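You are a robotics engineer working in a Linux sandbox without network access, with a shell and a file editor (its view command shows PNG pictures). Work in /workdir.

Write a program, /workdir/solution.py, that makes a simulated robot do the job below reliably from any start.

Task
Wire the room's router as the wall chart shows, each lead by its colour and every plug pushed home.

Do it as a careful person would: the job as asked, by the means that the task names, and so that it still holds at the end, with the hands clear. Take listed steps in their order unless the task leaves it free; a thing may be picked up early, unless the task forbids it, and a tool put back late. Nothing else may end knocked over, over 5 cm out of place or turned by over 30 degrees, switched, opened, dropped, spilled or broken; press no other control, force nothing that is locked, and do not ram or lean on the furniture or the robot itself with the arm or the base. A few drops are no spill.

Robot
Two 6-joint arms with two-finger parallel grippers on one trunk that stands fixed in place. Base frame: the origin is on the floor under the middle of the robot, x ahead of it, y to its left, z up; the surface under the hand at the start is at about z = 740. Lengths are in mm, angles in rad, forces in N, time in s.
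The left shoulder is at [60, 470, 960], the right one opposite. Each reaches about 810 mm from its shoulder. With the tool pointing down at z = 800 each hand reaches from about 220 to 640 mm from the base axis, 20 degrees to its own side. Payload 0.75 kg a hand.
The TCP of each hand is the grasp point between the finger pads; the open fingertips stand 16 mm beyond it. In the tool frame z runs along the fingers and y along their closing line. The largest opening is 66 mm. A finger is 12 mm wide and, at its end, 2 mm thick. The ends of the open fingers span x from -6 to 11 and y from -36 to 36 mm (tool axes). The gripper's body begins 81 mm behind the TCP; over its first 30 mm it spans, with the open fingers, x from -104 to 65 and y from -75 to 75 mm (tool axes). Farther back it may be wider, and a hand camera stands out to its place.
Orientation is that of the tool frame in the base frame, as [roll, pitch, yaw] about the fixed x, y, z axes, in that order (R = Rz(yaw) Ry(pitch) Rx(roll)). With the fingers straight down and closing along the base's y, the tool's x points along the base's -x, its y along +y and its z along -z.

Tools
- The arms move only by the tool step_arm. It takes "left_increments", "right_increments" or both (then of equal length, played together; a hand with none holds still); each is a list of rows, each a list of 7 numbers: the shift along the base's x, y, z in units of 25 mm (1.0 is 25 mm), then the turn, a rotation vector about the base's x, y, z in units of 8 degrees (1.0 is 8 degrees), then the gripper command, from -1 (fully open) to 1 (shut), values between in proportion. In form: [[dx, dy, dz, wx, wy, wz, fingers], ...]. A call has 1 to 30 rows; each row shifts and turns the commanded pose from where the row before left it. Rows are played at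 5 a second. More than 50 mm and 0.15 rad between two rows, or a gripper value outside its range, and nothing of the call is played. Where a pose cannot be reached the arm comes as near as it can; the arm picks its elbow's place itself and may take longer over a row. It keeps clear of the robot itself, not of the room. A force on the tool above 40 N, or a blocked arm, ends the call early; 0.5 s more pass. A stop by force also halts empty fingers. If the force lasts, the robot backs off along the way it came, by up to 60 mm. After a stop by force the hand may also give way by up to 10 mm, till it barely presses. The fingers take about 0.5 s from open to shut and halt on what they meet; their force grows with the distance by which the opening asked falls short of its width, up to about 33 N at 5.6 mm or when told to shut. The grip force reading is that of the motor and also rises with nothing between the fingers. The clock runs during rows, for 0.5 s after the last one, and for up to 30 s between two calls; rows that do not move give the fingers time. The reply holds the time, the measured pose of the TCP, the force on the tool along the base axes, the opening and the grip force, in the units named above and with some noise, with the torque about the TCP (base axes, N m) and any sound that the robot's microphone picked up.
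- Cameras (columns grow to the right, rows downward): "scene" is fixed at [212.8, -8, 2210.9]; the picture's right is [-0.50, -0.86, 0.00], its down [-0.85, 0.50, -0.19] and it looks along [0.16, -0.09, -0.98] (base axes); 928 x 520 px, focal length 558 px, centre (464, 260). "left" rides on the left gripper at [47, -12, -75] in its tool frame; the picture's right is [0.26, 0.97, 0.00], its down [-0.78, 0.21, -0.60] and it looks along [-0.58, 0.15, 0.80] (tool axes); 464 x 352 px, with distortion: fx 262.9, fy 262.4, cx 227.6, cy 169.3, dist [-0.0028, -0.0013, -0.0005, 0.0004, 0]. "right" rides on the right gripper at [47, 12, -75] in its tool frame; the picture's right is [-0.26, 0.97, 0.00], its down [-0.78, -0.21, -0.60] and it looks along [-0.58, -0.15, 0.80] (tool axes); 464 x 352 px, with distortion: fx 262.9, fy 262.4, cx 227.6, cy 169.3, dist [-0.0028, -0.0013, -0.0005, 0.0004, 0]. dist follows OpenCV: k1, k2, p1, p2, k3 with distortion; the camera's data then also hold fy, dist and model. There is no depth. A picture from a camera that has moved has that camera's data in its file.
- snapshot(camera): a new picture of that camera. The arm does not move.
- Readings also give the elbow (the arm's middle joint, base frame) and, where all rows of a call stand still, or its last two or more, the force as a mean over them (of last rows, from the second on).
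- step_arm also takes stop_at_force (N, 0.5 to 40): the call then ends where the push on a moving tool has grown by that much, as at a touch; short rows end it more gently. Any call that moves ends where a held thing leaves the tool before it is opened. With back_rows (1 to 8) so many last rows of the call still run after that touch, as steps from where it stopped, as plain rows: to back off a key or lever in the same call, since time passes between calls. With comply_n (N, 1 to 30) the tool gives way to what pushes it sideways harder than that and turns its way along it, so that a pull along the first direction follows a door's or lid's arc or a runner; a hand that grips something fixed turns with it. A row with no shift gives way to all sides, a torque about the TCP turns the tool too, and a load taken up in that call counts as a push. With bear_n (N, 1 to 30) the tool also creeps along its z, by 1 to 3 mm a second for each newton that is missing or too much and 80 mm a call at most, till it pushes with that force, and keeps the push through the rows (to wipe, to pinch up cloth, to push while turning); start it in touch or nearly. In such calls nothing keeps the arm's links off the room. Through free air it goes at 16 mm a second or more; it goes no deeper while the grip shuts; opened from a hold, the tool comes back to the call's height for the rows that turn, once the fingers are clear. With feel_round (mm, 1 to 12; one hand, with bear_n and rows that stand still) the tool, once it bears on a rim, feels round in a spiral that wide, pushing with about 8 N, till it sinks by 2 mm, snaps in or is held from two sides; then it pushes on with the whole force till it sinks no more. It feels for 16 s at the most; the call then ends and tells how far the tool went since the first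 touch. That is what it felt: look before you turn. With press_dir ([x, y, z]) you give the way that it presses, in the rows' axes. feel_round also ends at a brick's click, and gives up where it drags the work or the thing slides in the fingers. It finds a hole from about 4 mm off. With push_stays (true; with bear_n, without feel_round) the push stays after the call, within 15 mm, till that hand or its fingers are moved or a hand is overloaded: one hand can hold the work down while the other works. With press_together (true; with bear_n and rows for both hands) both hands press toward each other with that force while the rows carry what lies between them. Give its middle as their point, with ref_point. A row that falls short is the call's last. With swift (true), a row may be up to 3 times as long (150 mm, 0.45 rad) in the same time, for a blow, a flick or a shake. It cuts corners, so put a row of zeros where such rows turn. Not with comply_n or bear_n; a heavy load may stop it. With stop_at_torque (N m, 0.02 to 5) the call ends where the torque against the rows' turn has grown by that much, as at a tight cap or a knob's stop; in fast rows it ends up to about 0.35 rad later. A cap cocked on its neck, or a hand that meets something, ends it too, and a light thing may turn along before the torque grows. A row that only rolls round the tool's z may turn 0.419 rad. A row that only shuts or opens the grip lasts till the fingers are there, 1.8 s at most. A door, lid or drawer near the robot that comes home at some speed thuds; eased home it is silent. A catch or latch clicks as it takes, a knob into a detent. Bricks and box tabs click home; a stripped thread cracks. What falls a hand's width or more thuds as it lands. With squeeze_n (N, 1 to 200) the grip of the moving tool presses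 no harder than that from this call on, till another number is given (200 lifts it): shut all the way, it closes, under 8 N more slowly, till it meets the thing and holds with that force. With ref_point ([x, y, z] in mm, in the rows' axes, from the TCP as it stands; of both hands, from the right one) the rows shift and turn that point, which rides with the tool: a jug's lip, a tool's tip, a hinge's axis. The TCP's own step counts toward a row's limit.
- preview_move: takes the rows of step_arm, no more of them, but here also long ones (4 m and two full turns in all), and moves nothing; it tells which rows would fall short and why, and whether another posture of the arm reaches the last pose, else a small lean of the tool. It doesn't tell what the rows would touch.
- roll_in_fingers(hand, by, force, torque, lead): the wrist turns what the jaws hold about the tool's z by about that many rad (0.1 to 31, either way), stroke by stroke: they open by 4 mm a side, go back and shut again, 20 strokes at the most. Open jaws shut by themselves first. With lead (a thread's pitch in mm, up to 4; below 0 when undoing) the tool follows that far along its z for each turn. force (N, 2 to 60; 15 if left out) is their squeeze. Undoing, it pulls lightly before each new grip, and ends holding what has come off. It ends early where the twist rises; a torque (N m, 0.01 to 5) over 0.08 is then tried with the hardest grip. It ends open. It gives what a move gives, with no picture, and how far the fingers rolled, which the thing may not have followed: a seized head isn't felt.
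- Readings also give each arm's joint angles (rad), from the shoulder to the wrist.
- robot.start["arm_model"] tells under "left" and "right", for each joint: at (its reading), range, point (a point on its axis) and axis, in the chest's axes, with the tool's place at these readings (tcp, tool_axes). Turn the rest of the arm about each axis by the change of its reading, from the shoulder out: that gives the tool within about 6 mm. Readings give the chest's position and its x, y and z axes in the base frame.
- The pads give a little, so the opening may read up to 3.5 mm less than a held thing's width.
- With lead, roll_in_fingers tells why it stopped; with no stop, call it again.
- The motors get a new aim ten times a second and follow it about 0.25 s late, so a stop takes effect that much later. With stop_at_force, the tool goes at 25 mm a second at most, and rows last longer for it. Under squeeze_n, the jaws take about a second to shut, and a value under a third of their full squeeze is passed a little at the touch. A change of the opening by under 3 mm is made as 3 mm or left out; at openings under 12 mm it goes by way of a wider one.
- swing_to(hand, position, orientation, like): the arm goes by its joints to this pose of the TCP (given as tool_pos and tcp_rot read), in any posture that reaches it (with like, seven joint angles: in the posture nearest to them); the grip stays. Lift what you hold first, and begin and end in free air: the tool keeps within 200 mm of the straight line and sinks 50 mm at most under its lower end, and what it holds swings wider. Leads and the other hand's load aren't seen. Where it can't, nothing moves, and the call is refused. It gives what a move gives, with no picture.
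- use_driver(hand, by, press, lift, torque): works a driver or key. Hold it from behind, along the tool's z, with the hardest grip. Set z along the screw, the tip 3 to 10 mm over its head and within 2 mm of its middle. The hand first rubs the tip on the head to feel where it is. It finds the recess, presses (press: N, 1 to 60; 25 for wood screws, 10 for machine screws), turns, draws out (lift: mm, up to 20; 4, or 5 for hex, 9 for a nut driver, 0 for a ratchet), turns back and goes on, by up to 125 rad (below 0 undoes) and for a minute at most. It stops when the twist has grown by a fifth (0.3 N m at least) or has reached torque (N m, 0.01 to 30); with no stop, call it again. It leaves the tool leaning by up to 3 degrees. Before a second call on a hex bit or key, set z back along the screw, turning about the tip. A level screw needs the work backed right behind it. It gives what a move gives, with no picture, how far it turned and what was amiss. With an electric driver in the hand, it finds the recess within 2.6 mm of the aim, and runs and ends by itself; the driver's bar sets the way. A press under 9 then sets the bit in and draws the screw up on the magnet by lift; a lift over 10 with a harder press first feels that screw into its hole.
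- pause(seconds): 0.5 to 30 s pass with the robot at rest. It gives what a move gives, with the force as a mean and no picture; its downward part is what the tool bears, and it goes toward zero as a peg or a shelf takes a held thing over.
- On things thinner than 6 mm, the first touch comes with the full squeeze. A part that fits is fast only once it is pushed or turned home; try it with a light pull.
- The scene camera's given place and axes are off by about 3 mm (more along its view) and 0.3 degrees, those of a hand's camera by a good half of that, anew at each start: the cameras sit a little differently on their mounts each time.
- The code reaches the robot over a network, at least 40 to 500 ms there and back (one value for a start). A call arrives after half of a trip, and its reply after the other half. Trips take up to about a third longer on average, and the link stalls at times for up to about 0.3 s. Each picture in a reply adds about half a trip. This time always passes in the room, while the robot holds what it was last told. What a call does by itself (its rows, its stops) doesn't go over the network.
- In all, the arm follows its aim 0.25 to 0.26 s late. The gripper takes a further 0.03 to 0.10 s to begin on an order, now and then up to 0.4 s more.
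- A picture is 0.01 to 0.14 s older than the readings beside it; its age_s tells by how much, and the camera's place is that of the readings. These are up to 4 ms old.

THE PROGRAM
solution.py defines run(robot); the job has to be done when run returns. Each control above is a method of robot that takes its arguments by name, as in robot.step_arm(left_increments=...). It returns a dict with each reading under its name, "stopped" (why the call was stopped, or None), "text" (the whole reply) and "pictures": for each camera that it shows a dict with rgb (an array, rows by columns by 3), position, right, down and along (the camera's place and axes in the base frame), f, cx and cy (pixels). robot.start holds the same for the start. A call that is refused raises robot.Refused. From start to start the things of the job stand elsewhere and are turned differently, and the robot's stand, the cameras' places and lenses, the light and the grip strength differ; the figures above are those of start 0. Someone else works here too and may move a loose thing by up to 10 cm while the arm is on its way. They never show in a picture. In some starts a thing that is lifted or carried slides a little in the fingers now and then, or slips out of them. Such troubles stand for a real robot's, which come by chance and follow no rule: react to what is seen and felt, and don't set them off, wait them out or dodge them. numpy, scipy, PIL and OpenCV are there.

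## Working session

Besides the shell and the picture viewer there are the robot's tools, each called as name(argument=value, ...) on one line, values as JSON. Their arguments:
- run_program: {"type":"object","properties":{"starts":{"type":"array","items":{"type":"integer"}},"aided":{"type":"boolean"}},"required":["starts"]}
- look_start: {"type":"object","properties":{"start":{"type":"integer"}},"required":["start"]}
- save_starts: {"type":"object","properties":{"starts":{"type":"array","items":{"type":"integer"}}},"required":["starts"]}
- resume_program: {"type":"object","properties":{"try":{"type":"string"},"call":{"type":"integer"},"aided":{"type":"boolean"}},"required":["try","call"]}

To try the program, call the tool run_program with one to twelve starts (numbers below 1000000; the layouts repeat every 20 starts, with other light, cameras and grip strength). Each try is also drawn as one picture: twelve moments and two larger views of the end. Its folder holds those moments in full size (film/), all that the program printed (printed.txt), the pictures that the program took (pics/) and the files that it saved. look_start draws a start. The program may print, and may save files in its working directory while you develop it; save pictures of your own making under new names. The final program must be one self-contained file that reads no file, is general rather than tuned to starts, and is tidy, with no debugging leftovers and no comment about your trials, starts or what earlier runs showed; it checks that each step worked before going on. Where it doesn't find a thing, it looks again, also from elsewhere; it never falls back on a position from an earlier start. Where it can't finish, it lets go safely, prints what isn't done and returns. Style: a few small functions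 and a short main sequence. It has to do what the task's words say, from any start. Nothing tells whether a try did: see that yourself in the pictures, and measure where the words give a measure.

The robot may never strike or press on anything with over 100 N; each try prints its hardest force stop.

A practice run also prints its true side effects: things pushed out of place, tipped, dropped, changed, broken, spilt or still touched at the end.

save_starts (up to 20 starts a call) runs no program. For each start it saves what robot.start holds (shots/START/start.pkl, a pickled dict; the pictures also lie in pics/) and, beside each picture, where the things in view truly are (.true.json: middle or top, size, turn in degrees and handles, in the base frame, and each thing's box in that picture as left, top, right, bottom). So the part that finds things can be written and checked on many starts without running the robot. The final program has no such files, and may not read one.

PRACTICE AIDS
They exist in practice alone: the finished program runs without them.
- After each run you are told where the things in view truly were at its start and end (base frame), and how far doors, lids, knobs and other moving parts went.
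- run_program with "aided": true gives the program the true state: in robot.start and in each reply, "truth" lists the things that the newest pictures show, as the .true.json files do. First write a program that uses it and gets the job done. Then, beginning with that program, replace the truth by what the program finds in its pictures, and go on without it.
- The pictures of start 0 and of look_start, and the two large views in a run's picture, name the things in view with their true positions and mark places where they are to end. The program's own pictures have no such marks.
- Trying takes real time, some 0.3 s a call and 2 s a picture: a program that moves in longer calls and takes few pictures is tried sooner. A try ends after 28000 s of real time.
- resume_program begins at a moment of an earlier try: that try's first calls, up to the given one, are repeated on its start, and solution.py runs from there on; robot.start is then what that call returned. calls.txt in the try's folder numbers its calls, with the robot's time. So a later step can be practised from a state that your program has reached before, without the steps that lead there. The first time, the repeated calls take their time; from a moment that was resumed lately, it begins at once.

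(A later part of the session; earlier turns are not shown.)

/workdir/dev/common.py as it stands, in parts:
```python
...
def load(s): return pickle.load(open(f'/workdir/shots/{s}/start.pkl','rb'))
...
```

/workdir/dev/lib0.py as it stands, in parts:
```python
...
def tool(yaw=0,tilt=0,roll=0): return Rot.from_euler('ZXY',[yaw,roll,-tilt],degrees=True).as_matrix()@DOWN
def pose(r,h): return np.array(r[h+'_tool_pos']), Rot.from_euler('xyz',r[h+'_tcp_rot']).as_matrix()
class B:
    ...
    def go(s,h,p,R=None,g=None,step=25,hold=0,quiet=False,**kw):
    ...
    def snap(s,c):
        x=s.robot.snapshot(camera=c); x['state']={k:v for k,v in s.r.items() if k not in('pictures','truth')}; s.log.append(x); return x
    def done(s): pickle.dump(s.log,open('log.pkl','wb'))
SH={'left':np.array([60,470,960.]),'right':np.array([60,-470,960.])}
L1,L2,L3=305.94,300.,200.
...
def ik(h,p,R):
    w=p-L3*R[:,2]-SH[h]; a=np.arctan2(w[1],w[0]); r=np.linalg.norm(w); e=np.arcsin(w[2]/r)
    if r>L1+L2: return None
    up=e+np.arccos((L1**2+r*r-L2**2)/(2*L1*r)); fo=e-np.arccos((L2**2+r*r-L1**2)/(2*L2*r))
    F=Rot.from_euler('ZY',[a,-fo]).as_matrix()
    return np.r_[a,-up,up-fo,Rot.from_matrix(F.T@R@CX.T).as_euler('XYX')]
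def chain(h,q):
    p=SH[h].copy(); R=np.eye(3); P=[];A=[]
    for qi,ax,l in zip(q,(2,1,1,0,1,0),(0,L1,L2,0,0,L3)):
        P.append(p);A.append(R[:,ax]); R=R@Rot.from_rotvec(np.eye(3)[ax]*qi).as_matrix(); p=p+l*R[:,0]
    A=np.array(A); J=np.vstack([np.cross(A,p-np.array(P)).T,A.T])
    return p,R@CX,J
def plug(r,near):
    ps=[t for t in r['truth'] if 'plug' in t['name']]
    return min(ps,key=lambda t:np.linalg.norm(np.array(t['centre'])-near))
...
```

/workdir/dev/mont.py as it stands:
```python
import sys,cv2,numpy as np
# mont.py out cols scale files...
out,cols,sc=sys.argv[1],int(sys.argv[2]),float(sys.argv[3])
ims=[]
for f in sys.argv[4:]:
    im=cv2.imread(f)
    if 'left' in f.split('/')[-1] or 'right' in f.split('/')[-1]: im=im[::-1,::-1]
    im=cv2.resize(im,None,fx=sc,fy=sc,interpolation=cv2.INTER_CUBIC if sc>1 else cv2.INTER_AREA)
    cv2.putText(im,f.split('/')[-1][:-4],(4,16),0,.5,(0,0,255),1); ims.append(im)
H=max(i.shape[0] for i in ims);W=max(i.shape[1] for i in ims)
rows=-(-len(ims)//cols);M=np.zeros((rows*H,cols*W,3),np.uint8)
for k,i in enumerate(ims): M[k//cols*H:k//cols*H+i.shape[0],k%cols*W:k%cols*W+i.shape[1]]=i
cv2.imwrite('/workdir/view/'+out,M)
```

```bash
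cd /workdir/dev; cat > f1.py <<'E'
from lib0 import *
from scipy.optimize import least_squares
np.set_printoptions(precision=2,suppress=True,linewidth=170)
for s in (0,4,12):
  L=pickle.load(open(f'../runs/005_start{s}/log.pkl','rb'))
  for h in ('right','left'):
    D=[r for r in L if 'plug' in r and r['cmd'][0]==h]
    Q=np.array([ik(h,*pose(r,h)) for r in D]); Qc=np.array([ik(h,*r['cmd'][1:]) for r in D])
    P=np.array([r['plug']['centre'] for r in D]); Y=np.array([r['plug']['yaw']+90 for r in D]); T=np.array([r['plug']['tilt'] for r in D])
    def grav(q):
        p,R,J=chain(h,q); w=p-200*R[:,2]; el=SH[h]+L1*np.array([np.cos(q[0])*np.cos(q[1]),np.sin(q[0])*np.cos(q[1]),-np.sin(q[1])])
        u=np.array([np.cos(q[0]),np.sin(q[0]),0])
        c=p-120*R[:,2]
        t1=(.8*((el-SH[h])@u)/2+.8*((el+w)/2-SH[h])@u+1.*(c-SH[h])@u)/100
        t2=(.8*((w-el)/2)@u+1.*(c-el)@u)/100
        ax=J[3:,3:5].T; t=np.cross(c-w,[0,0,-1])/100
        return np.r_[0,t1,t2,ax@t,0]
    G=np.array([grav(q) for q in Q]); print(s,h,'dq*1000 range',np.percentile(Qc-Q,[5,95],axis=0).ravel()*1000)
    for mode in (0,1,2):
        def res(x):
            out=[]
            for q,qc,g,p,y,t in zip(Q,Qc,G,P,Y,T):
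                d=x[:6].copy()
                if mode>=1: d+=x[11:17]*g
                if mode>=2: d+=x[17:23]*np.degrees(qc-q)
                pp,R,_=chain(h,q+np.radians(d))
                ax=R@np.array([-np.cos(np.radians(x[9])),np.radians(x[10]),np.sin(np.radians(x[9]))])
                out.append(np.r_[pp+R@x[6:9]-p,np.degrees(np.arctan2(ax[1],ax[0]))-y,np.degrees(np.arccos(ax[2]))-t if SG>0 else 180-np.degrees(np.arccos(ax[2]))-t])
            return np.r_[np.ravel(out),x[:6]*.05,x[11:]*.1,x[7]*.5,x[10]*.5]
        best=None
        for SG in (1,-1):
            x0=np.zeros(23);x0[9]=15
            o=least_squares(res,x0,loss='soft_l1')
            if best is None or o.cost<best[0].cost: best=(o,SG)
        o,SG=best
        r=res(o.x)[:len(Q)*5].reshape(-1,5)
        print('  mode',mode,SG,'rms',r.std(0),'d',o.x[:6],'plug',o.x[6:11],o.x[11:17] if mode else '',o.x[17:] if mode>1 else '')
    tau=np.array([chain(h,q)[2].T@np.r_[np.array(r[h+'_ft_force'])/1000,r[h+'_ft_torque']] for q,r in zip(Q,D)])
    print('  K',np.array([np.polyfit((Qc-Q)[:,j],-tau[:,j],1) for j in range(6)]).T.ravel())
E
python3 f1.py
```

```text
0 right dq*1000 range [-10.34 -25.5  -25.19  -8.71 -11.58 -30.17   1.13  10.52   0.84  25.23   9.72   6.38]
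  mode 0 -1 rms [0.64 0.89 0.83 1.29 4.94] d [-0.75  0.24 -1.01  0.5   2.74 -4.05] plug [ 4.55 -0.02 13.6  12.33  0.04]  
  mode 1 -1 rms [0.65 0.86 0.69 1.25 4.95] d [-0.76  1.65 -1.87  0.29  3.43 -4.03] plug [ 3.93  0.64 10.77 11.85  0.08] [ 0.   -0.1   0.11  1.2  -0.83  0.  ] 
  mode 2 -1 rms [0.69 0.82 0.67 1.23 4.94] d [-0.74  1.44 -1.86  0.26  3.4  -4.07] plug [ 4.13  0.6  11.4  11.94  0.08] [ 0.   -0.09  0.13  1.59 -0.77 -0.  ] [ 0.   -0.01  0.07 -0.12 -0.   -0.13]
  K [ 26.2   19.46 146.59   1.07 -34.65  -0.61   0.11  -0.29   1.52  -0.05   0.    -0.01]
0 left dq*1000 range [ -9.92  -0.52 -39.54  -0.94 -22.98 -59.35   4.44  42.06  -7.14  56.65  12.91  -1.12]
  mode 0 -1 rms [0.38 0.71 0.53 1.03 5.21] d [ 0.17  0.45 -0.63  0.44  1.47  1.41] plug [-1.84 -0.64 12.1   8.3   0.01]  
  mode 1 -1 rms [0.39 0.67 0.46 1.04 5.21] d [ 0.22  0.92 -1.3   0.46  1.61  1.4 ] plug [-1.61 -0.99 11.13  8.21  0.01] [ 0.   -0.04  0.17 -0.6  -0.69  0.  ] 
  mode 2 -1 rms [0.39 0.61 0.43 1.01 5.21] d [ 0.17  0.39 -1.23  0.79  1.52  1.31] plug [-0.17  0.29 12.93  8.49 -0.01] [-0.    0.    0.12  0.46 -0.08  0.  ] [ 0.16  0.01  0.03 -0.28 -0.02 -0.12]
  K [ 10.52  27.23 100.28   0.52  -8.92  -0.72   0.03  -1.05   1.97   0.01  -0.05  -0.01]
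4 right dq*1000 range [  0.21 -16.44 -34.11 -34.53 -15.03  -1.02  12.2   19.54   1.56   4.67  15.08  40.67]
  mode 0 -1 rms [0.47 0.35 0.37 1.15 0.29] d [ 0.95 -0.29  0.67 -2.14 -1.44  2.31] plug [-0.16  0.63  9.39 15.65 -0.03]  
  mode 1 -1 rms [0.43 0.36 0.35 1.15 0.29] d [ 1.   -0.92  1.29 -2.15 -1.56  2.37] plug [-0.24  0.33 10.75 15.74 -0.03] [ 0.    0.05 -0.13  0.2   0.59  0.  ] 
  mode 2 -1 rms [0.4  0.37 0.33 1.15 0.29] d [ 1.   -0.93  1.16 -2.12 -1.57  2.45] plug [-0.07  0.01 10.85 15.75 -0.03] [ 0.    0.05 -0.11  0.19  0.49 -0.  ] [ 0.   -0.01 -0.   -0.1  -0.08 -0.15]
  K [  3.87   4.47 114.13  -2.33 -49.29  -0.69   0.11  -0.39   1.61  -0.06   0.04   0.01]
4 left dq*1000 range [ -4.92  -9.07 -33.79 -13.87  -7.59 -25.14   8.03  26.58  -0.96  24.11  14.94  14.  ]
  mode 0 -1 rms [0.36 0.66 0.6  0.89 0.29] d [ 0.1  -0.5   0.52 -1.05 -1.3  -2.99] plug [ 1.25  0.41  7.73 13.62  0.04]  
  mode 1 -1 rms [0.36 0.67 0.55 0.89 0.29] d [ 0.08 -0.84  0.84 -1.   -1.32 -3.04] plug [ 1.27  0.53  8.3  13.67  0.04] [-0.    0.04 -0.08  0.3   0.03  0.  ] 
  mode 2 -1 rms [0.34 0.63 0.52 0.88 0.29] d [ 0.09 -0.7   0.77 -1.04 -1.32 -2.97] plug [ 1.15  0.44  7.94 13.62  0.04] [-0.    0.02 -0.08  0.13  0.21 -0.  ] [ 0.1   0.02 -0.05  0.13 -0.05  0.42]
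  K [ -3.86  18.38 107.11  -1.52 -50.91   0.4   -0.01  -0.56   1.39   0.04   0.05  -0.01]
12 right dq*1000 range [ -5.8  -16.08 -29.07 -29.5   -8.59  -7.01   5.    19.27   1.46  11.53  16.19  31.08]
  mode 0 -1 rms [0.37 0.64 0.36 1.43 1.94] d [-0.81  0.04 -0.24  1.17  1.11 -1.16] plug [ 0.04  0.16 12.5  10.34  0.01]  
  mode 1 -1 rms [0.41 0.64 0.36 1.39 1.93] d [-0.79 -0.   -0.27  1.02  1.2  -1.11] plug [-0.07  0.41 12.73 10.32  0.01] [ 0.    0.    0.01  0.86 -0.08  0.  ] 
  mode 2 -1 rms [0.4  0.63 0.35 1.38 1.93] d [-0.79 -0.1  -0.19  1.02  1.11 -0.96] plug [ 0.24  0.12 13.02 10.4   0.01] [ 0.    0.01 -0.01  0.81  0.02  0.  ] [ 0.05 -0.01 -0.   -0.08  0.03 -0.36]
  K [ 12.89   9.57 117.82  -2.4  -43.61  -0.22   0.06  -0.33   1.4   -0.05   0.16  -0.  ]
12 left dq*1000 range [-10.21  -5.86 -35.29 -12.36 -11.11 -41.28   4.66  29.08  -7.07  37.72  16.23  10.38]
  mode 0 -1 rms [0.56 0.54 0.68 1.13 2.77] d [ 0.49 -0.77  0.55 -1.83 -0.94  1.15] plug [ 1.11  0.84 10.56 11.84  0.  ]  
  mode 1 -1 rms [0.56 0.58 0.72 1.14 2.72] d [ 0.48 -1.58  0.9  -1.71 -1.13  1.15] plug [ 1.    0.78 12.54 11.97  0.  ] [ 0.    0.06 -0.02  1.76  0.8   0.  ] 
  mode 2 -1 rms [0.54 0.58 0.72 1.06 2.73] d [ 0.48 -1.55  0.89 -1.57 -1.05  1.46] plug [ 0.74  0.34 12.5  11.9  -0.01] [ 0.    0.05 -0.02  2.88  0.89 -0.  ] [ 0.03  0.02 -0.    0.09  0.09  0.51]
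  K [ 12.46  21.27  99.37  -0.75 -30.1    0.2   -0.01  -0.64   1.87   0.03   0.09  -0.  ]
```

```bash
cd /workdir/dev; cat > f2.py <<'E'
from lib0 import *
from scipy.optimize import least_squares
np.set_printoptions(precision=2,suppress=True,linewidth=200)
for s in (0,4,12):
  L=pickle.load(open(f'../runs/005_start{s}/log.pkl','rb'))
  for h in ('right','left'):
    D=[r for r in L if 'plug' in r and r['cmd'][0]==h]
    Q=np.array([ik(h,*pose(r,h)) for r in D]); Qc=np.array([ik(h,*r['cmd'][1:]) for r in D])
    P=np.array([r['plug']['centre'] for r in D]); Y=np.array([r['plug']['yaw'] for r in D]); T=np.array([r['plug']['tilt'] for r in D])
    def res(x):
        out=[]
        for q,qc,p,y,t in zip(Q,Qc,P,Y,T):
            pp,R,_=chain(h,q+np.radians(x[:6]))
            ax=R@np.array([-np.cos(np.radians(x[9])),0,np.sin(np.radians(x[9]))])
            out.append(np.r_[pp+R@x[6:9]-p,np.degrees(np.arctan2(-R[1,1],-R[0,1]))-y,180-np.degrees(np.arccos(ax[2]))-t])
        return np.r_[np.ravel(out),x[:6]*.05,x[7]*.5]
    x0=np.zeros(10);x0[9]=15
    o=least_squares(res,x0,loss='soft_l1'); r=res(o.x)[:len(Q)*5].reshape(-1,5)
    print(s,h,r.std(0),o.x); print('   pitch res',r[::2,4].round(0))
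    dq=Qc-Q; mv=np.diff(Qc,axis=0); dq=dq[1:]
    print('   band',np.array([(np.median(dq[mv[:,j]>.05,j])-np.median(dq[mv[:,j]<-.05,j]))/2 for j in range(6)])*1000,'mid',np.array([(np.median(dq[mv[:,j]>.05,j])+np.median(dq[mv[:,j]<-.05,j]))/2 for j in range(6)])*1000,'sd',np.array([np.std(dq[mv[:,j]>.05,j]) for j in range(6)])*1000)
L=pickle.load(open(f'../runs/004_start0/log.pkl','rb'))
h='right'
for r in [r for r in L if 'cmd' in r][17:]:
    q=ik(h,*pose(r,h)); qc=ik(h,*r['cmd'][1:]); J=chain(h,q)[2]; J[:3]/=1000
    print((qc-q)*1000, -J.T@np.r_[r[h+'_ft_force'],r[h+'_ft_torque']], r[h+'_ft_force'])
E
python3 f2.py
```

```text
0 right [0.62 0.89 0.84 0.57 4.93] [-0.74  0.24 -0.96  0.48  2.7  -4.59  4.34  0.03 13.45 12.01]
   pitch res [  1.   2.   2.   2.   2.   2.   1.   2.   2.   2.   2.   2.  -0.  -4.  -4.  -8.  -8.  -8.  -7.  -8.  -8.  -8. -15.]
   band [ 0.21 12.35  7.38  2.08  3.23  2.62] mid [ -4.12  -4.62 -10.66   8.84   1.84 -10.91] sd [ 3.16  3.2   3.98  9.76  4.37 13.49]
0 left [0.38 0.71 0.53 0.44 5.22] [ 0.17  0.47 -0.63  0.44  1.48  1.54 -1.92 -0.66 11.98  8.19]
   pitch res [ 6.  7.  7.  6.  7.  3.  3.  0.  0.  0.  0.  1.  0. -0.  0. -4. -6. -7. -6. -6. -6. -9. -9.]
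   band [ 0.7  11.47  8.87  3.66  1.99 -0.5 ] mid [ -1.68  23.25 -22.31  21.26  -1.1  -16.02] sd [ 5.18  5.25  5.99 19.25 10.95 18.6 ]
4 right [0.48 0.35 0.37 0.51 0.29] [ 0.94 -0.27  0.64 -2.11 -1.4   2.28 -0.17  0.68  9.28 15.59]
   pitch res [-0.  0. -1.  0. -0. -0.  0.  0. -0. -0.  0. -0. -0.  0. -0.  0. -0.  1.  0.  0. -0.  1. -0.]
   band [-0.78 13.16 11.12 -1.83  6.6  -0.9 ] mid [  4.46   4.12 -15.82 -10.42   2.85  13.2 ] sd [ 3.63  2.7   5.45 10.62  7.43 16.34]
4 left [0.35 0.66 0.61 0.62 0.3 ] [ 0.12 -0.41  0.44 -1.1  -1.22 -3.43  1.25  0.35  7.39 13.51]
   pitch res [ 0. -0.  0.  0. -0. -0.  0. -0.  0.  0. -0. -0. -0. -0.  0.  0.  0.  0. -0. -0. -0.  1.  0.]
   band [ 0.05 11.01  7.    1.19  2.38  0.92] mid [  0.57   9.15 -15.74   1.04   2.06  -0.69] sd [ 3.98  5.06  4.7  10.74  5.56 11.95]
12 right [0.36 0.64 0.36 0.62 1.94] [-0.81  0.04 -0.23  1.19  1.1  -1.3  -0.06  0.19 12.42 10.25]
   pitch res [ 4.  1.  1.  2.  2. -0. -0.  0.  0. -0. -0. -0. -0.  0. -0.  0.  0. -0.  0.  0. -3. -6. -6.]
   band [ 1.34 12.5   8.57  0.31  4.33 -1.34] mid [ -0.13   0.46 -12.22   0.08   2.99   3.27] sd [ 3.48  4.    4.82 11.9   5.81 15.76]
12 left [0.56 0.54 0.68 0.57 2.76] [ 0.5  -0.75  0.53 -1.86 -0.91  0.84  1.09  0.84 10.46 11.68]
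   pitch res [ 2.  2.  2.  2.  2.  2.  2.  2.  2.  2. -0. -0. -1. -0. -0. -3. -4. -4. -3. -4. -3. -3. -7.]
   band [ 1.61  9.17  7.91  2.2   2.46 -1.77] mid [ -2.06  12.79 -21.07   7.15   6.47  -4.2 ] sd [ 4.62  5.    6.12 14.16  8.32 18.51]
[ -3.39   5.78 -23.96  26.79  12.45 -26.77] [ 0.66 -0.27 -1.61 -0.06 -0.79  0.02] [-3.4, -4.2, 1.1]
[ -6.38   5.72 -22.83  25.76  11.35 -26.38] [ 0.42 -0.16 -1.91 -0.09 -0.96  0.04] [-4.8, -4.6, 1.8]
[ -3.39   5.29 -25.62  24.01  14.17 -23.82] [ 0.1   0.35 -1.06 -0.05 -0.58  0.04] [-3.6, -2.9, 2.1]
[ -4.05   7.37 -26.51  21.22  14.38 -20.65] [ 0.74  0.36 -1.56 -0.   -0.96  0.02] [-4.4, -4.9, 2.7]
[ -6.56   5.08 -27.26  22.47  13.83 -23.81] [-0.26 -0.09 -1.69 -0.18 -0.78  0.03] [-5.3, -3.2, 1.7]
[-10.58   4.54 -28.37  15.74   8.33 -22.97] [-0.5  -0.68 -3.41 -0.45 -1.6  -0.01] [-9.8, -5.6, 2.4]
[-16.32   2.64 -30.8   18.78   6.14 -33.61] [-0.86 -0.23 -3.68 -0.56 -1.81 -0.01] [-11.8, -6.2, 4.0]
[-19.75   4.38 -37.32  14.45   7.74 -31.46] [-1.39 -0.32 -4.36 -0.77 -2.15 -0.07] [-14.4, -6.6, 4.7]
[-25.46   1.4  -35.7    8.96  -0.9  -33.18] [-1.84 -0.86 -5.55 -0.98 -2.72 -0.07] [-17.6, -7.8, 5.0]
[-28.59   2.68 -39.51   4.51  -2.49 -31.04] [-1.9  -1.14 -6.04 -1.13 -2.93 -0.14] [-18.8, -8.4, 4.9]
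[-33.6    3.51 -45.27   5.26  -1.41 -37.4 ] [-2.18 -1.06 -6.45 -1.2  -3.17 -0.12] [-20.5, -9.0, 5.7]
[-37.6    2.4  -47.28  -0.09  -3.17 -37.29] [-3.24 -1.28 -7.39 -1.52 -3.59 -0.15] [-24.3, -9.2, 6.5]
[-43.72   2.91 -51.5    1.44  -4.56 -43.17] [-3.02 -1.58 -8.15 -1.56 -4.03 -0.16] [-25.9, -10.9, 6.8]
[-47.76   0.99 -51.51  -3.05 -10.51 -43.52] [-3.45 -2.31 -9.07 -1.74 -4.43 -0.15] [-28.0, -11.4, 6.3]
[-27.92   0.01 -30.1    0.03   3.31 -20.31] [-1.81 -0.52 -3.4  -0.77 -1.66 -0.09] [-11.9, -3.9, 3.1]
[ -2.61 -26.89  -4.08  13.04   0.22 -11.65] [-0.26 -0.4   1.44  0.05  0.85 -0.05] [4.5, 4.1, -2.5]
```

```bash
cd /workdir
cat >> dev/lib0.py <<'E'
BAND=np.array([.0015,.011,.008,.002,.003,.001])
K=np.array([80,250,250,60,150,15.])
class Arm:
    def __init__(s,b,h,off):
        s.b=b;s.h=h;s.off=np.radians(off);s.lag=np.zeros(6);s.g=-1
    @property
    def q(s): return ik(s.h,*pose(s.b.r,s.h))
    def true(s): return chain(s.h,s.q+s.off)[:2]
    def shift(s,dc,hold=0,step=25,**kw):
        q=s.q; p0,R0,_=chain(s.h,q+s.lag); p1,R1,_=chain(s.h,q+s.lag+dc)
        d=p1-p0; w=Rot.from_matrix(R1@R0.T).as_rotvec()
        n=int(max(1,np.ceil(np.linalg.norm(d)/step),np.ceil(np.linalg.norm(w)/.1)))
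        rows=[[*(d/n/25),*(np.degrees(w)/n/8),s.g]]*n+[[0]*6+[s.g]]*hold
        r=s.b.r=s.b.robot.step_arm(**{s.h+'_increments':rows},**kw); s.b.log.append(r)
        s.lag=s.lag+dc-(s.q-q)
        return r
    def move(s,p,R,tol=2,n=3,**kw):
        for i in range(n):
            m=ik(s.h,np.array(p,float),R)-s.off-s.q
            want=np.where(abs(m)>3e-4,np.sign(m)*BAND,s.lag)
            s.shift(m+want-s.lag,**kw); s.lag=np.clip(s.lag,-BAND,BAND)
            e=s.true()[0]-p
            print('   mv',i,np.round(e,2),np.round(np.degrees(Rot.from_matrix(s.true()[1]@R.T).as_rotvec()),2))
            if np.linalg.norm(e)<tol: break
    def grip(s,g,hold=3,**kw):
        s.g=g; return s.shift(np.zeros(6),hold=hold,**kw)
def extra(r): return [l for l in r['text'].split('\n') if not any(l.startswith(k) for k in('left_','right_','time','chest','left joints','right joints'))]
E
cat dev/lib0.py > solution.py; cat >> solution.py <<'E'
def run(robot):
    b=B(robot); snap=b.snap
    h='right'
    b.go('left',[380,250,950],tool(0,10))
    A=Arm(b,h,[-.74,.24,-.96,.48,2.7,-4.59])
    P=np.array([447,-223,747.]); T=tool(2,25,0)
    A.move(P+[-15,0,70],T); A.g=-.3
    A.move(P+[-8,0,25],T,tol=1); snap(h)
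    A.move(P+[-8,0,17],T,tol=.5); snap(h)
    for z in (15,14,13,12,11):
        A.move(P+[-8,0,z],T,n=1); print(z,b.r['right_ft_force'])
    A.move(P+[-8,0,15],T,n=2,tol=.5)
    A.grip(1); s=snap(h); print(plug(s,P),b.r['right_width'])
    T=tool(0,25,0)
    A.move([470,-183,780],T,tol=.5); s=snap(h)
    offs=[]
    for k in range(5):
        A.move([470+k*.6,-183+k*.2,776+k*.2],T,n=1); t=plug(b.r,P); offs.append(t['centre']-A.true()[0]); print(t)
    o=np.mean(offs,0); print(o)
    for dy,dz in [(0,0),(1,0),(2,0),(3,0),(-1,0),(-2,0),(-3,0),(0,1),(0,2),(0,3),(0,-1),(0,-2),(0,-3)]:
        G=np.array([525-26.5,-183+dy,765+dz])-o
        print('TRY',dy,dz)
        A.move(G-[16,0,0],T,n=1); A.move(G-[6,0,0],T,n=1); A.move(G-[2,0,0],T,n=1)
        if (dy,dz)==(0,0): snap(h)
        q=A.q; dc=ik(h,G+[6,0,0],T)-A.off-q
        r=A.shift(dc,step=3); print('  ->',np.round(A.true()[0]-G,1),r['right_ft_force'],plug(r,P)['centre'],extra(r))
        A.shift(-dc*1.5)
    b.done()
E
```

```text
(no output)
```

run_program(starts=[0], aided=true)

```text
start 0: the program ran to its end; ended at 86 s after 95 calls; force stops 0; side effects: net blue lead a is still touched; picture: runs/006_start0/film.png
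truly, at the start (base frame, mm): blue lead middle [310.0, -274.0, 744.0]; blue plug middle [447.0, -223.0, 747.0], turned -88.0 degrees; blue plug middle [419.0, -339.0, 747.0], turned -92.0 degrees; black lead middle [329.0, -70.0, 743.0]; black plug middle [457.0, -27.0, 747.0], turned -98.0 degrees; black plug middle [441.0, -146.0, 747.0], turned -98.0 degrees; green lead middle [362.0, 180.0, 743.0]; green plug middle [492.0, 225.0, 747.0], turned -97.0 degrees; green plug middle [478.0, 106.0, 747.0], turned -97.0 degrees; yellow lead middle [282.0, -398.0, 744.0]; yellow plug middle [405.0, -387.0, 747.0], turned -116.0 degrees; yellow plug middle [388.0, -503.0, 747.0], turned -115.0 degrees
truly, at the end (base frame, mm): blue lead middle [338.0, -252.0, 745.0]; blue plug middle [494.0, -183.0, 753.0], turned -91.0 degrees; blue plug middle [421.0, -341.0, 747.0], turned -92.0 degrees; black lead middle [329.0, -70.0, 743.0]; black plug middle [457.0, -27.0, 747.0], turned -98.0 degrees; black plug middle [441.0, -146.0, 747.0], turned -98.0 degrees; green lead middle [362.0, 180.0, 743.0]; green plug middle [492.0, 225.0, 747.0], turned -97.0 degrees; green plug middle [478.0, 106.0, 747.0], turned -97.0 degrees; yellow lead middle [285.0, -394.0, 744.0]; yellow plug middle [405.0, -386.0, 748.0], turned -120.0 degrees; yellow plug middle [388.0, -503.0, 747.0], turned -115.0 degrees
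33] [ 0.41 -0.62 -0.31]
   mv 0 [ 0.03 -0.69 -0.66] [0.15 0.13 0.35]
  -> [ 0.5  2.2 -2.6] [-8.5, -4.0, 2.4] [499.0, -179.0, 763.0] []
TRY 2 0
   mv 0 [-0.18 -2.92 -4.75] [-0.51  0.38  0.01]
   mv 0 [1.04 0.87 3.81] [ 0.38 -0.48 -0.1 ]
   mv 0 [-0.69 -0.07 -0.43] [ 0.15  0.23 -0.05]
  -> [ 0.4  3.1 -1.9] [-8.3, -5.3, 3.0] [499.0, -177.0, 763.0] []
TRY 3 0
   mv 0 [-0.87 -0.79 -2.94] [-0.41  0.32 -0.05]
   mv 0 [1.39 2.1  3.79] [ 0.45 -0.35 -0.01]
   mv 0 [0.35 0.49 1.41] [ 0.12 -0.08 -0.46]
  -> [ 0.5  2.2 -2. ] [-8.8, -4.5, 2.6] [499.0, -177.0, 763.0] []
TRY -1 0
   mv 0 [ 0.07 -2.43 -3.12] [-0.77  0.35  0.  ]
   mv 0 [ 0.11 -0.42  3.32] [ 0.18 -0.35 -0.03]
   mv 0 [ 1.33  0.89 -0.09] [ 0.49 -0.02  0.12]
  -> [ 0.3  2.5 -2.2] [-9.6, -6.2, 3.5] [498.0, -181.0, 763.0] []
TRY -2 0
   mv 0 [ 0.08 -1.97 -4.3 ] [-0.37  0.7   0.02]
   mv 0 [0.44 1.56 3.64] [ 0.07 -0.46  0.04]
   mv 0 [-0.94 -0.27  0.43] [ 0.09 -0.29 -0.36]
  -> [ 0.5  3.4 -3. ] [-10.7, -5.3, 3.5] [499.0, -181.0, 762.0] []
TRY -3 0
   mv 0 [ 0.81 -1.56 -3.31] [-0.46  0.78  0.03]
   mv 0 [0.94 0.66 3.28] [ 0.33 -0.47  0.34]
   mv 0 [0.   2.87 0.56] [ 0.37 -0.16 -0.05]
  -> [ 0.3  2.  -2.7] [-8.4, -4.1, 3.4] [498.0, -183.0, 762.0] []
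TRY 0 1
   mv 0 [-0.4  -2.75 -3.64] [-0.28  0.05 -0.16]
   mv 0 [0.2  0.12 1.63] [ 0.57 -0.23  0.5 ]
   mv 0 [ 0.64 -0.58 -0.12] [-0.1   0.21 -0.06]
  -> [ 0.6  2.4 -2. ] [-8.0, -5.0, 2.0] [499.0, -180.0, 764.0] []
TRY 0 2
   mv 0 [-0.76 -1.59 -2.41] [-0.61  0.34 -0.38]
   mv 0 [0.9  3.3  4.09] [ 0.64 -0.5  -0.31]
   mv 0 [ 0.64 -1.43  0.38] [ 0.01 -0.16  0.12]
  -> [ 0.5  2.9 -3.2] [-8.7, -4.4, 2.8] [499.0, -179.0, 764.0] []
TRY 0 3
   mv 0 [ 0.67 -0.46 -3.61] [-0.27  0.48  0.18]
   mv 0 [0.21 0.75 2.88] [ 0.57 -0.19 -0.3 ]
   mv 0 [0.08 0.51 0.09] [ 0.03  0.02 -0.1 ]
  -> [ 0.5  1.8 -1.7] [-9.3, -5.6, 2.7] [498.0, -181.0, 766.0] []
TRY 0 -1
   mv 0 [-1.5  -2.44 -3.8 ] [-0.63  0.25 -0.1 ]
   mv 0 [0.58 0.95 3.24] [ 0.17 -0.48 -0.03]
   mv 0 [-0.55  0.41  0.17] [0.14 0.11 0.06]
  -> [ 0.8  2.4 -2.8] [-10.2, -4.7, 2.7] [498.0, -180.0, 761.0] []
TRY 0 -2
   mv 0 [-0.29 -0.9  -2.77] [-0.4   0.44  0.01]
   mv 0 [0.49 1.71 3.99] [ 0.36 -0.17  0.06]
   mv 0 [-1.27  0.09 -0.63] [ 0.23  0.08 -0.02]
  -> [ 0.7  3.4 -4.1] [-11.0, -5.6, 2.9] [499.0, -179.0, 759.0] []
TRY 0 -3
   mv 0 [-1.04 -2.93 -3.33] [-0.51  0.42 -0.28]
   mv 0 [0.53 1.55 3.71] [ 0.42 -0.51  0.09]
   mv 0 [ 0.17 -0.11 -0.35] [ 0.24  0.15 -0.01]
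  -> [ 0.5  3.1 -3.7] [-9.4, -5.3, 3.1] [499.0, -179.0, 758.0] []
```

```bash
cd /workdir; d=$(ls -d runs/*/ | tail -1); sed "s/'name': 'blue plug', //; s/'size': \[16.0, 14.0, 53.0\], //" $d/printed.txt | head -50 | cut -c1-150; grep -A5 TRY $d/printed.txt | grep -v "^--" | awk '/TRY/{printf "%s ",$0; n=0} /mv/{n++; if(n==3) printf "%s",$0} /->/{print}' | cut -c1-200
```

```text
left [380 250 950] err [-0.7 -0.4  3.9] [-0.32  0.72  0.15] None [3.7, -3.1, 0.1] 66.0 2.8 []
   mv 0 [-7.72 -7.44 -7.25] [-1.14  1.    0.12]
   mv 1 [0.65 1.33 0.17] [-0.04 -0.2  -0.15]
   mv 0 [-1.84  1.39  0.1 ] [-0.18 -0.44  0.26]
   mv 1 [ 1.99  0.06 -0.23] [ 0.16 -0.15 -0.09]
   mv 2 [ 0.23 -1.29 -1.34] [-0.03  0.16 -0.07]
   mv 0 [ 2.08 -0.02  1.94] [ 0.28 -0.38  0.08]
   mv 1 [0.32 1.14 0.49] [ 0.41 -0.02  0.02]
   mv 2 [-0.94  0.17 -0.54] [-0.2   0.18 -0.16]
   mv 0 [-1.75 -0.42 -1.43] [-0.66  0.44  0.26]
15 [-0.6, -0.8, 3.9]
   mv 0 [0.53 0.1  0.37] [-0.07 -0.03  0.19]
14 [2.9, 1.8, -0.9]
   mv 0 [0.2  0.45 0.67] [ 0.11 -0.55  0.27]
13 [-1.6, 0.1, 8.8]
   mv 0 [0.39 0.48 1.68] [ 0.18 -0.2   0.31]
12 [-5.6, -4.7, 11.9]
   mv 0 [0.67 0.27 2.12] [-0.08 -0.2   0.01]
11 [-7.3, -5.8, 16.1]
   mv 0 [ 0.19 -0.16 -1.31] [-0.05  0.3   0.32]
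   mv 1 [-0.47 -0.96 -1.17] [ 0.05  0.26 -0.27]
{'centre': [445.0, -228.0, 747.0], 'yaw': -89.0, 'tilt': 90, 'foot_top_z': [740.0, 754.0]} 15.0
   mv 0 [-3.09 -0.22 -6.62] [-0.12  0.75 -0.74]
   mv 1 [-2.6  -0.33 -6.09] [-0.6   0.69 -0.22]
   mv 2 [-1.35 -1.82 -4.98] [-0.55  0.14  0.22]
   mv 0 [-0.48 -0.92  0.09] [-0.39  0.09  0.3 ]
{'centre': [477.0, -184.0, 762.0], 'yaw': -89.0, 'tilt': 91, 'foot_top_z': [755.0, 770.0]}
   mv 0 [0.57 1.37 0.88] [ 0.78 -0.15 -0.28]
{'centre': [478.0, -181.0, 763.0], 'yaw': -90.0, 'tilt': 91, 'foot_top_z': [755.0, 771.0]}
   mv 0 [ 1.18 -0.17  1.33] [ 0.35 -0.34 -0.08]
{'centre': [480.0, -183.0, 764.0], 'yaw': -90.0, 'tilt': 91, 'foot_top_z': [756.0, 771.0]}
   mv 0 [ 0.74 -0.67  1.36] [-0.06 -0.29  0.24]
{'centre': [480.0, -183.0, 764.0], 'yaw': -89.0, 'tilt': 91, 'foot_top_z': [757.0, 772.0]}
   mv 0 [-0.18  0.3   0.29] [0.2  0.13 0.18]
{'centre': [479.0, -182.0, 763.0], 'yaw': -90.0, 'tilt': 91, 'foot_top_z': [756.0, 771.0]}
[  7.23491301   0.01688228 -13.99017716]
TRY 0 0
   mv 0 [-1.21  1.23  0.24] [-0.15  0.25 -0.21]
   mv 0 [ 1.43 -1.82  0.04] [-0.05 -0.03 -0.32]
   mv 0 [-0.32 -1.02 -0.32] [ 0.12 -0.02 -0.12]
  -> [ 0.2  2.7 -2.5] [-10.4, -5.4, 3.0] [499.0, -180.0, 763.0] []
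TRY 1 0
   mv 0 [-0.57  0.04 -3.07] [-0.38  0.57 -0.1 ]
   mv 0 [1.08 2.15 4.33] [ 0.41 -0.62 -0.31]
   mv 0 [ 0.03 -0.69 -0.66] [0.15 0.13 0.35]
  -> [ 0.5  2.2 -2.6] [-8.5, -4.0, 2.4] [499.0, -179.0, 763.0] []
TRY 2 0
   mv 0 [-0.18 -2.92 -4.75] [-0.51  0.38  0.01]
   mv 0 [1.04 0.87 3.81] [ 0.38 -0.48 -0.1 ]
   mv 0 [-0.69 -0.07 -0.43] [ 0.15  0.23 -0.05]
TRY 0 0    mv 0 [-0.32 -1.02 -0.32] [ 0.12 -0.02 -0.12]  -> [ 0.2  2.7 -2.5] [-10.4, -5.4, 3.0] [499.0, -180.0, 763.0] []
TRY 1 0    mv 0 [ 0.03 -0.69 -0.66] [0.15 0.13 0.35]  -> [ 0.5  2.2 -2.6] [-8.5, -4.0, 2.4] [499.0, -179.0, 763.0] []
TRY 2 0    mv 0 [-0.69 -0.07 -0.43] [ 0.15  0.23 -0.05]  -> [ 0.4  3.1 -1.9] [-8.3, -5.3, 3.0] [499.0, -177.0, 763.0] []
TRY 3 0    mv 0 [0.35 0.49 1.41] [ 0.12 -0.08 -0.46]  -> [ 0.5  2.2 -2. ] [-8.8, -4.5, 2.6] [499.0, -177.0, 763.0] []
TRY -1 0    mv 0 [ 1.33  0.89 -0.09] [ 0.49 -0.02  0.12]  -> [ 0.3  2.5 -2.2] [-9.6, -6.2, 3.5] [498.0, -181.0, 763.0] []
TRY -2 0    mv 0 [-0.94 -0.27  0.43] [ 0.09 -0.29 -0.36]  -> [ 0.5  3.4 -3. ] [-10.7, -5.3, 3.5] [499.0, -181.0, 762.0] []
TRY -3 0    mv 0 [0.   2.87 0.56] [ 0.37 -0.16 -0.05]  -> [ 0.3  2.  -2.7] [-8.4, -4.1, 3.4] [498.0, -183.0, 762.0] []
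TRY 0 1    mv 0 [ 0.64 -0.58 -0.12] [-0.1   0.21 -0.06]  -> [ 0.6  2.4 -2. ] [-8.0, -5.0, 2.0] [499.0, -180.0, 764.0] []
TRY 0 2    mv 0 [ 0.64 -1.43  0.38] [ 0.01 -0.16  0.12]  -> [ 0.5  2.9 -3.2] [-8.7, -4.4, 2.8] [499.0, -179.0, 764.0] []
TRY 0 3    mv 0 [0.08 0.51 0.09] [ 0.03  0.02 -0.1 ]  -> [ 0.5  1.8 -1.7] [-9.3, -5.6, 2.7] [498.0, -181.0, 766.0] []
TRY 0 -1    mv 0 [-0.55  0.41  0.17] [0.14 0.11 0.06]  -> [ 0.8  2.4 -2.8] [-10.2, -4.7, 2.7] [498.0, -180.0, 761.0] []
TRY 0 -2    mv 0 [-1.27  0.09 -0.63] [ 0.23  0.08 -0.02]  -> [ 0.7  3.4 -4.1] [-11.0, -5.6, 2.9] [499.0, -179.0, 759.0] []
TRY 0 -3    mv 0 [ 0.17 -0.11 -0.35] [ 0.24  0.15 -0.01]  -> [ 0.5  3.1 -3.7] [-9.4, -5.3, 3.1] [499.0, -179.0, 758.0] []
```

```bash
cd /workdir; sed -n 22,36p runs/006_start0/calls.txt | tr '\n' ';'; cat dev/lib0.py > solution.py; cat >> solution.py <<'E'
def run(robot):
    b=B(robot); snap=b.snap
    h='right'; P=np.array([480,-183,764.])
    A=Arm(b,h,[-.74,.24,-.96,.48,2.7,-4.59]); A.g=1; A.lag=BAND*[-1,1,-1,0,0,0]
    T=tool(0,25,0); o=np.array([7.2,0,-14]); snap(h)
    for dy,dz in [(0,0),(2,0),(0,2)]:
        G=np.array([525-26.5,-183+dy,765+dz])-o
        print('TRY',dy,dz)
        A.move(G-[22,0,0],T,n=1); A.move(G-[12,0,0],T,n=1,step=3);
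        for x in (8,5,2): 
            A.shift(ik(h,G-[x,0,0],T)-A.off-A.q,step=2); print('   ',np.round(A.true()[0]-G,2))
        snap(h)
        t0=b.r['time']
        r=b.r=robot.step_arm(right_increments=[[0]*6+[1]]*3,bear_n=20,press_dir=[1,0,0],feel_round=4)
        print('  ->',np.round(A.true()[0]-G,1),r['right_ft_force'],plug(r,P),extra(r),r['time']-t0,r['stopped'])
        snap(h)
        for k in range(8):
            r=b.r=robot.step_arm(right_increments=[[-.2,0,0,0,0,0,1]])
            print('  back',np.round(A.true()[0]-G,1),r['right_ft_force'],plug(r,P)['centre'],extra(r))
        A.lag=-BAND*[-1,1,-1,0,0,0]
    b.done()
E
```

```text
22 22.2 s step_arm;23 23.0 s step_arm;24 23.2 s snapshot;25 24.0 s step_arm;26 24.8 s step_arm;27 25.6 s step_arm;28 26.5 s step_arm;29 27.3 s step_arm;30 28.1 s step_arm;31 28.9 s step_arm;32 29.7 s step_arm;33 29.8 s snapshot;34 31.1 s step_arm;35 31.9 s step_arm;36 32.7 s step_arm;
```

resume_program(try="006_start0", call=29, aided=true)

```text
start 0: the program ran to its end; ended at 118 s after 49 calls; force stops 0; side effects: net blue lead a is still touched; picture: runs/007_start0/film.png
truly, at the start (base frame, mm): blue lead middle [310.0, -274.0, 744.0]; blue plug middle [447.0, -223.0, 747.0], turned -88.0 degrees; blue plug middle [419.0, -339.0, 747.0], turned -92.0 degrees; black lead middle [329.0, -70.0, 743.0]; black plug middle [457.0, -27.0, 747.0], turned -98.0 degrees; black plug middle [441.0, -146.0, 747.0], turned -98.0 degrees; green lead middle [362.0, 180.0, 743.0]; green plug middle [492.0, 225.0, 747.0], turned -97.0 degrees; green plug middle [478.0, 106.0, 747.0], turned -97.0 degrees; yellow lead middle [282.0, -398.0, 744.0]; yellow plug middle [405.0, -387.0, 747.0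], turned -116.0 degrees; yellow plug middle [388.0, -503.0, 747.0], turned -115.0 degrees
truly, at the end (base frame, mm): blue lead middle [337.0, -259.0, 748.0]; blue plug middle [491.0, -209.0, 772.0], turned -90.0 degrees; blue plug middle [421.0, -340.0, 747.0], turned -91.0 degrees; black lead middle [329.0, -70.0, 743.0]; black plug middle [457.0, -27.0, 747.0], turned -98.0 degrees; black plug middle [441.0, -146.0, 747.0], turned -98.0 degrees; green lead middle [362.0, 180.0, 743.0]; green plug middle [492.0, 225.0, 747.0], turned -97.0 degrees; green plug middle [478.0, 106.0, 747.0], turned -97.0 degrees; yellow lead middle [285.0, -395.0, 744.0]; yellow plug middle [405.0, -386.0, 748.0], turned -120.0 degrees; yellow plug middle [388.0, -503.0, 747.0], turned -115.0 degrees
 0.6] [499.0, -180.0, 763.0] []
  back [ 1.1  1.5 -3.8] [0.2, 8.3, -3.3] [498.0, -180.0, 761.0] []
  back [ 0.9 -3.6 -3.2] [1.5, 5.8, -4.6] [498.0, -186.0, 762.0] []
  back [  0.9 -11.7  -2.9] [3.6, 4.9, -3.9] [498.0, -194.0, 762.0] []
  back [  0.5 -17.5  -1.4] [4.3, 4.0, -4.5] [498.0, -200.0, 764.0] []
  back [ -2.6 -20.3  -1.1] [4.7, 4.6, -3.6] [495.0, -203.0, 764.0] []
  back [ -8.4 -19.2  -1. ] [4.3, 4.1, -3.0] [489.0, -202.0, 764.0] []
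  back [-12.5 -19.6  -0.8] [5.0, 3.8, -4.0] [485.0, -203.0, 765.0] []
TRY 2 0
   mv 0 [0.97 3.4  4.62] [ 0.5  -0.5   0.34]
   mv 0 [-0.26  0.18  1.15] [ 0.22  0.14 -0.2 ]
    [-7.48  0.37  0.2 ]
    [-5.47 -0.71  0.42]
    [-2.36  0.19 -1.55]
  -> [ 1.7  4.9 -4.9] [-9.8, 0.3, 1.8] {'name': 'blue plug', 'centre': [499.0, -175.0, 760.0], 'size': [16.0, 14.0, 53.0], 'yaw': -90.0, 'tilt': 93, 'foot_top_z': [752.0, 769.0]} ['the right tool went since the first touch: [0.6, 1.9, -1.0]'] 17.799999999999997 None
  back [ 1.5  4.9 -5.3] [-2.0, 4.5, -1.8] [499.0, -175.0, 760.0] []
  back [ 1.4 -1.6 -8.1] [1.7, 5.7, -3.6] [498.0, -182.0, 757.0] []
  back [ 1.2 -6.1 -6.2] [4.6, 4.4, -3.1] [498.0, -187.0, 759.0] []
  back [ -1.4 -10.7  -5.3] [5.3, 3.6, -2.4] [496.0, -191.0, 760.0] []
  back [ -5.1 -10.7  -5. ] [5.2, 4.1, -2.9] [492.0, -192.0, 760.0] []
  back [-10.1 -11.4  -4.2] [3.9, 4.3, -3.6] [487.0, -192.0, 761.0] []
  back [-15.2 -11.4  -4.4] [4.9, 4.0, -2.4] [482.0, -193.0, 761.0] []
  back [-19.5 -11.   -3.9] [4.9, 3.1, -5.0] [478.0, -192.0, 761.0] []
TRY 0 2
   mv 0 [0.54 1.99 0.28] [-0.01 -0.3   0.09]
   mv 0 [0.18 3.11 5.46] [ 0.4  -0.65  0.09]
    [-7.79 -0.16 -0.9 ]
    [-4.16  0.5   0.29]
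    [-2.48 -0.2   0.31]
  -> [ 2.6  1.9 -2.7] [-14.5, 2.2, 1.4] {'name': 'blue plug', 'centre': [499.0, -179.0, 765.0], 'size': [16.0, 14.0, 53.0], 'yaw': -88.0, 'tilt': 93, 'foot_top_z': [756.0, 773.0]} ['the right tool went since the first touch: [1.1, 0.8, 0.6]'] 17.799999999999997 None
  back [ 2.1  1.2 -3.2] [-8.0, 7.4, -2.0] [499.0, -180.0, 764.0] []
  back [ 1.7  0.8 -3.4] [-1.0, 12.4, -6.6] [498.0, -181.0, 764.0] []
  back [ 1.8 -6.2 -0.9] [-0.5, 6.3, -4.2] [499.0, -188.0, 766.0] []
  back [  2.6 -12.4   1. ] [4.6, 7.2, -5.9] [499.0, -194.0, 768.0] []
  back [  1.5 -18.8   2.6] [3.5, 5.4, -3.6] [498.0, -201.0, 770.0] []
  back [  1.4 -23.8   3.7] [4.9, 4.9, -4.4] [498.0, -206.0, 771.0] []
  back [ -1.8 -26.7   4.3] [5.0, 4.7, -3.2] [495.0, -209.0, 772.0] []
  back [ -6.5 -26.2   4.5] [5.5, 4.2, -3.2] [491.0, -209.0, 772.0] []
```

```bash
cd /workdir; d=$(ls -d runs/*/ | tail -1); sed "s/'name': 'blue plug', //; s/'size': \[16.0, 14.0, 53.0\], //" $d/printed.txt | head -34 | cut -c1-400; python3 dev/mont.py m.png 2 1.5 $(ls $d/pics/*right.png | tail -6 | head -4)
```

```text
TRY 0 0
   mv 0 [-2.23 -0.26 -4.07] [-0.62  0.45 -0.11]
   mv 0 [-0.79  3.06  4.47] [ 0.09 -0.2   0.15]
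    [-8.34 -1.89 -0.05]
    [-5.82  1.43 -0.04]
    [-2.47 -0.68 -1.29]
  -> [ 1.2  1.7 -2.1] [-16.5, -2.2, -1.9] {'centre': [499.0, -180.0, 763.0], 'yaw': -88.0, 'tilt': 91, 'foot_top_z': [755.0, 771.0]} ['the right tool went since the first touch: [1.0, -0.1, 1.5]'] 17.599999999999994 None
  back [ 1.4  2.1 -2.7] [-8.1, 2.4, 0.6] [499.0, -180.0, 763.0] []
  back [ 1.1  1.5 -3.8] [0.2, 8.3, -3.3] [498.0, -180.0, 761.0] []
  back [ 0.9 -3.6 -3.2] [1.5, 5.8, -4.6] [498.0, -186.0, 762.0] []
  back [  0.9 -11.7  -2.9] [3.6, 4.9, -3.9] [498.0, -194.0, 762.0] []
  back [  0.5 -17.5  -1.4] [4.3, 4.0, -4.5] [498.0, -200.0, 764.0] []
  back [ -2.6 -20.3  -1.1] [4.7, 4.6, -3.6] [495.0, -203.0, 764.0] []
  back [ -8.4 -19.2  -1. ] [4.3, 4.1, -3.0] [489.0, -202.0, 764.0] []
  back [-12.5 -19.6  -0.8] [5.0, 3.8, -4.0] [485.0, -203.0, 765.0] []
TRY 2 0
   mv 0 [0.97 3.4  4.62] [ 0.5  -0.5   0.34]
   mv 0 [-0.26  0.18  1.15] [ 0.22  0.14 -0.2 ]
    [-7.48  0.37  0.2 ]
    [-5.47 -0.71  0.42]
    [-2.36  0.19 -1.55]
  -> [ 1.7  4.9 -4.9] [-9.8, 0.3, 1.8] {'centre': [499.0, -175.0, 760.0], 'yaw': -90.0, 'tilt': 93, 'foot_top_z': [752.0, 769.0]} ['the right tool went since the first touch: [0.6, 1.9, -1.0]'] 17.799999999999997 None
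  back [ 1.5  4.9 -5.3] [-2.0, 4.5, -1.8] [499.0, -175.0, 760.0] []
  back [ 1.4 -1.6 -8.1] [1.7, 5.7, -3.6] [498.0, -182.0, 757.0] []
  back [ 1.2 -6.1 -6.2] [4.6, 4.4, -3.1] [498.0, -187.0, 759.0] []
  back [ -1.4 -10.7  -5.3] [5.3, 3.6, -2.4] [496.0, -191.0, 760.0] []
  back [ -5.1 -10.7  -5. ] [5.2, 4.1, -2.9] [492.0, -192.0, 760.0] []
  back [-10.1 -11.4  -4.2] [3.9, 4.3, -3.6] [487.0, -192.0, 761.0] []
  back [-15.2 -11.4  -4.4] [4.9, 4.0, -2.4] [482.0, -193.0, 761.0] []
  back [-19.5 -11.   -3.9] [4.9, 3.1, -5.0] [478.0, -192.0, 761.0] []
TRY 0 2
   mv 0 [0.54 1.99 0.28] [-0.01 -0.3   0.09]
   mv 0 [0.18 3.11 5.46] [ 0.4  -0.65  0.09]
    [-7.79 -0.16 -0.9 ]
```

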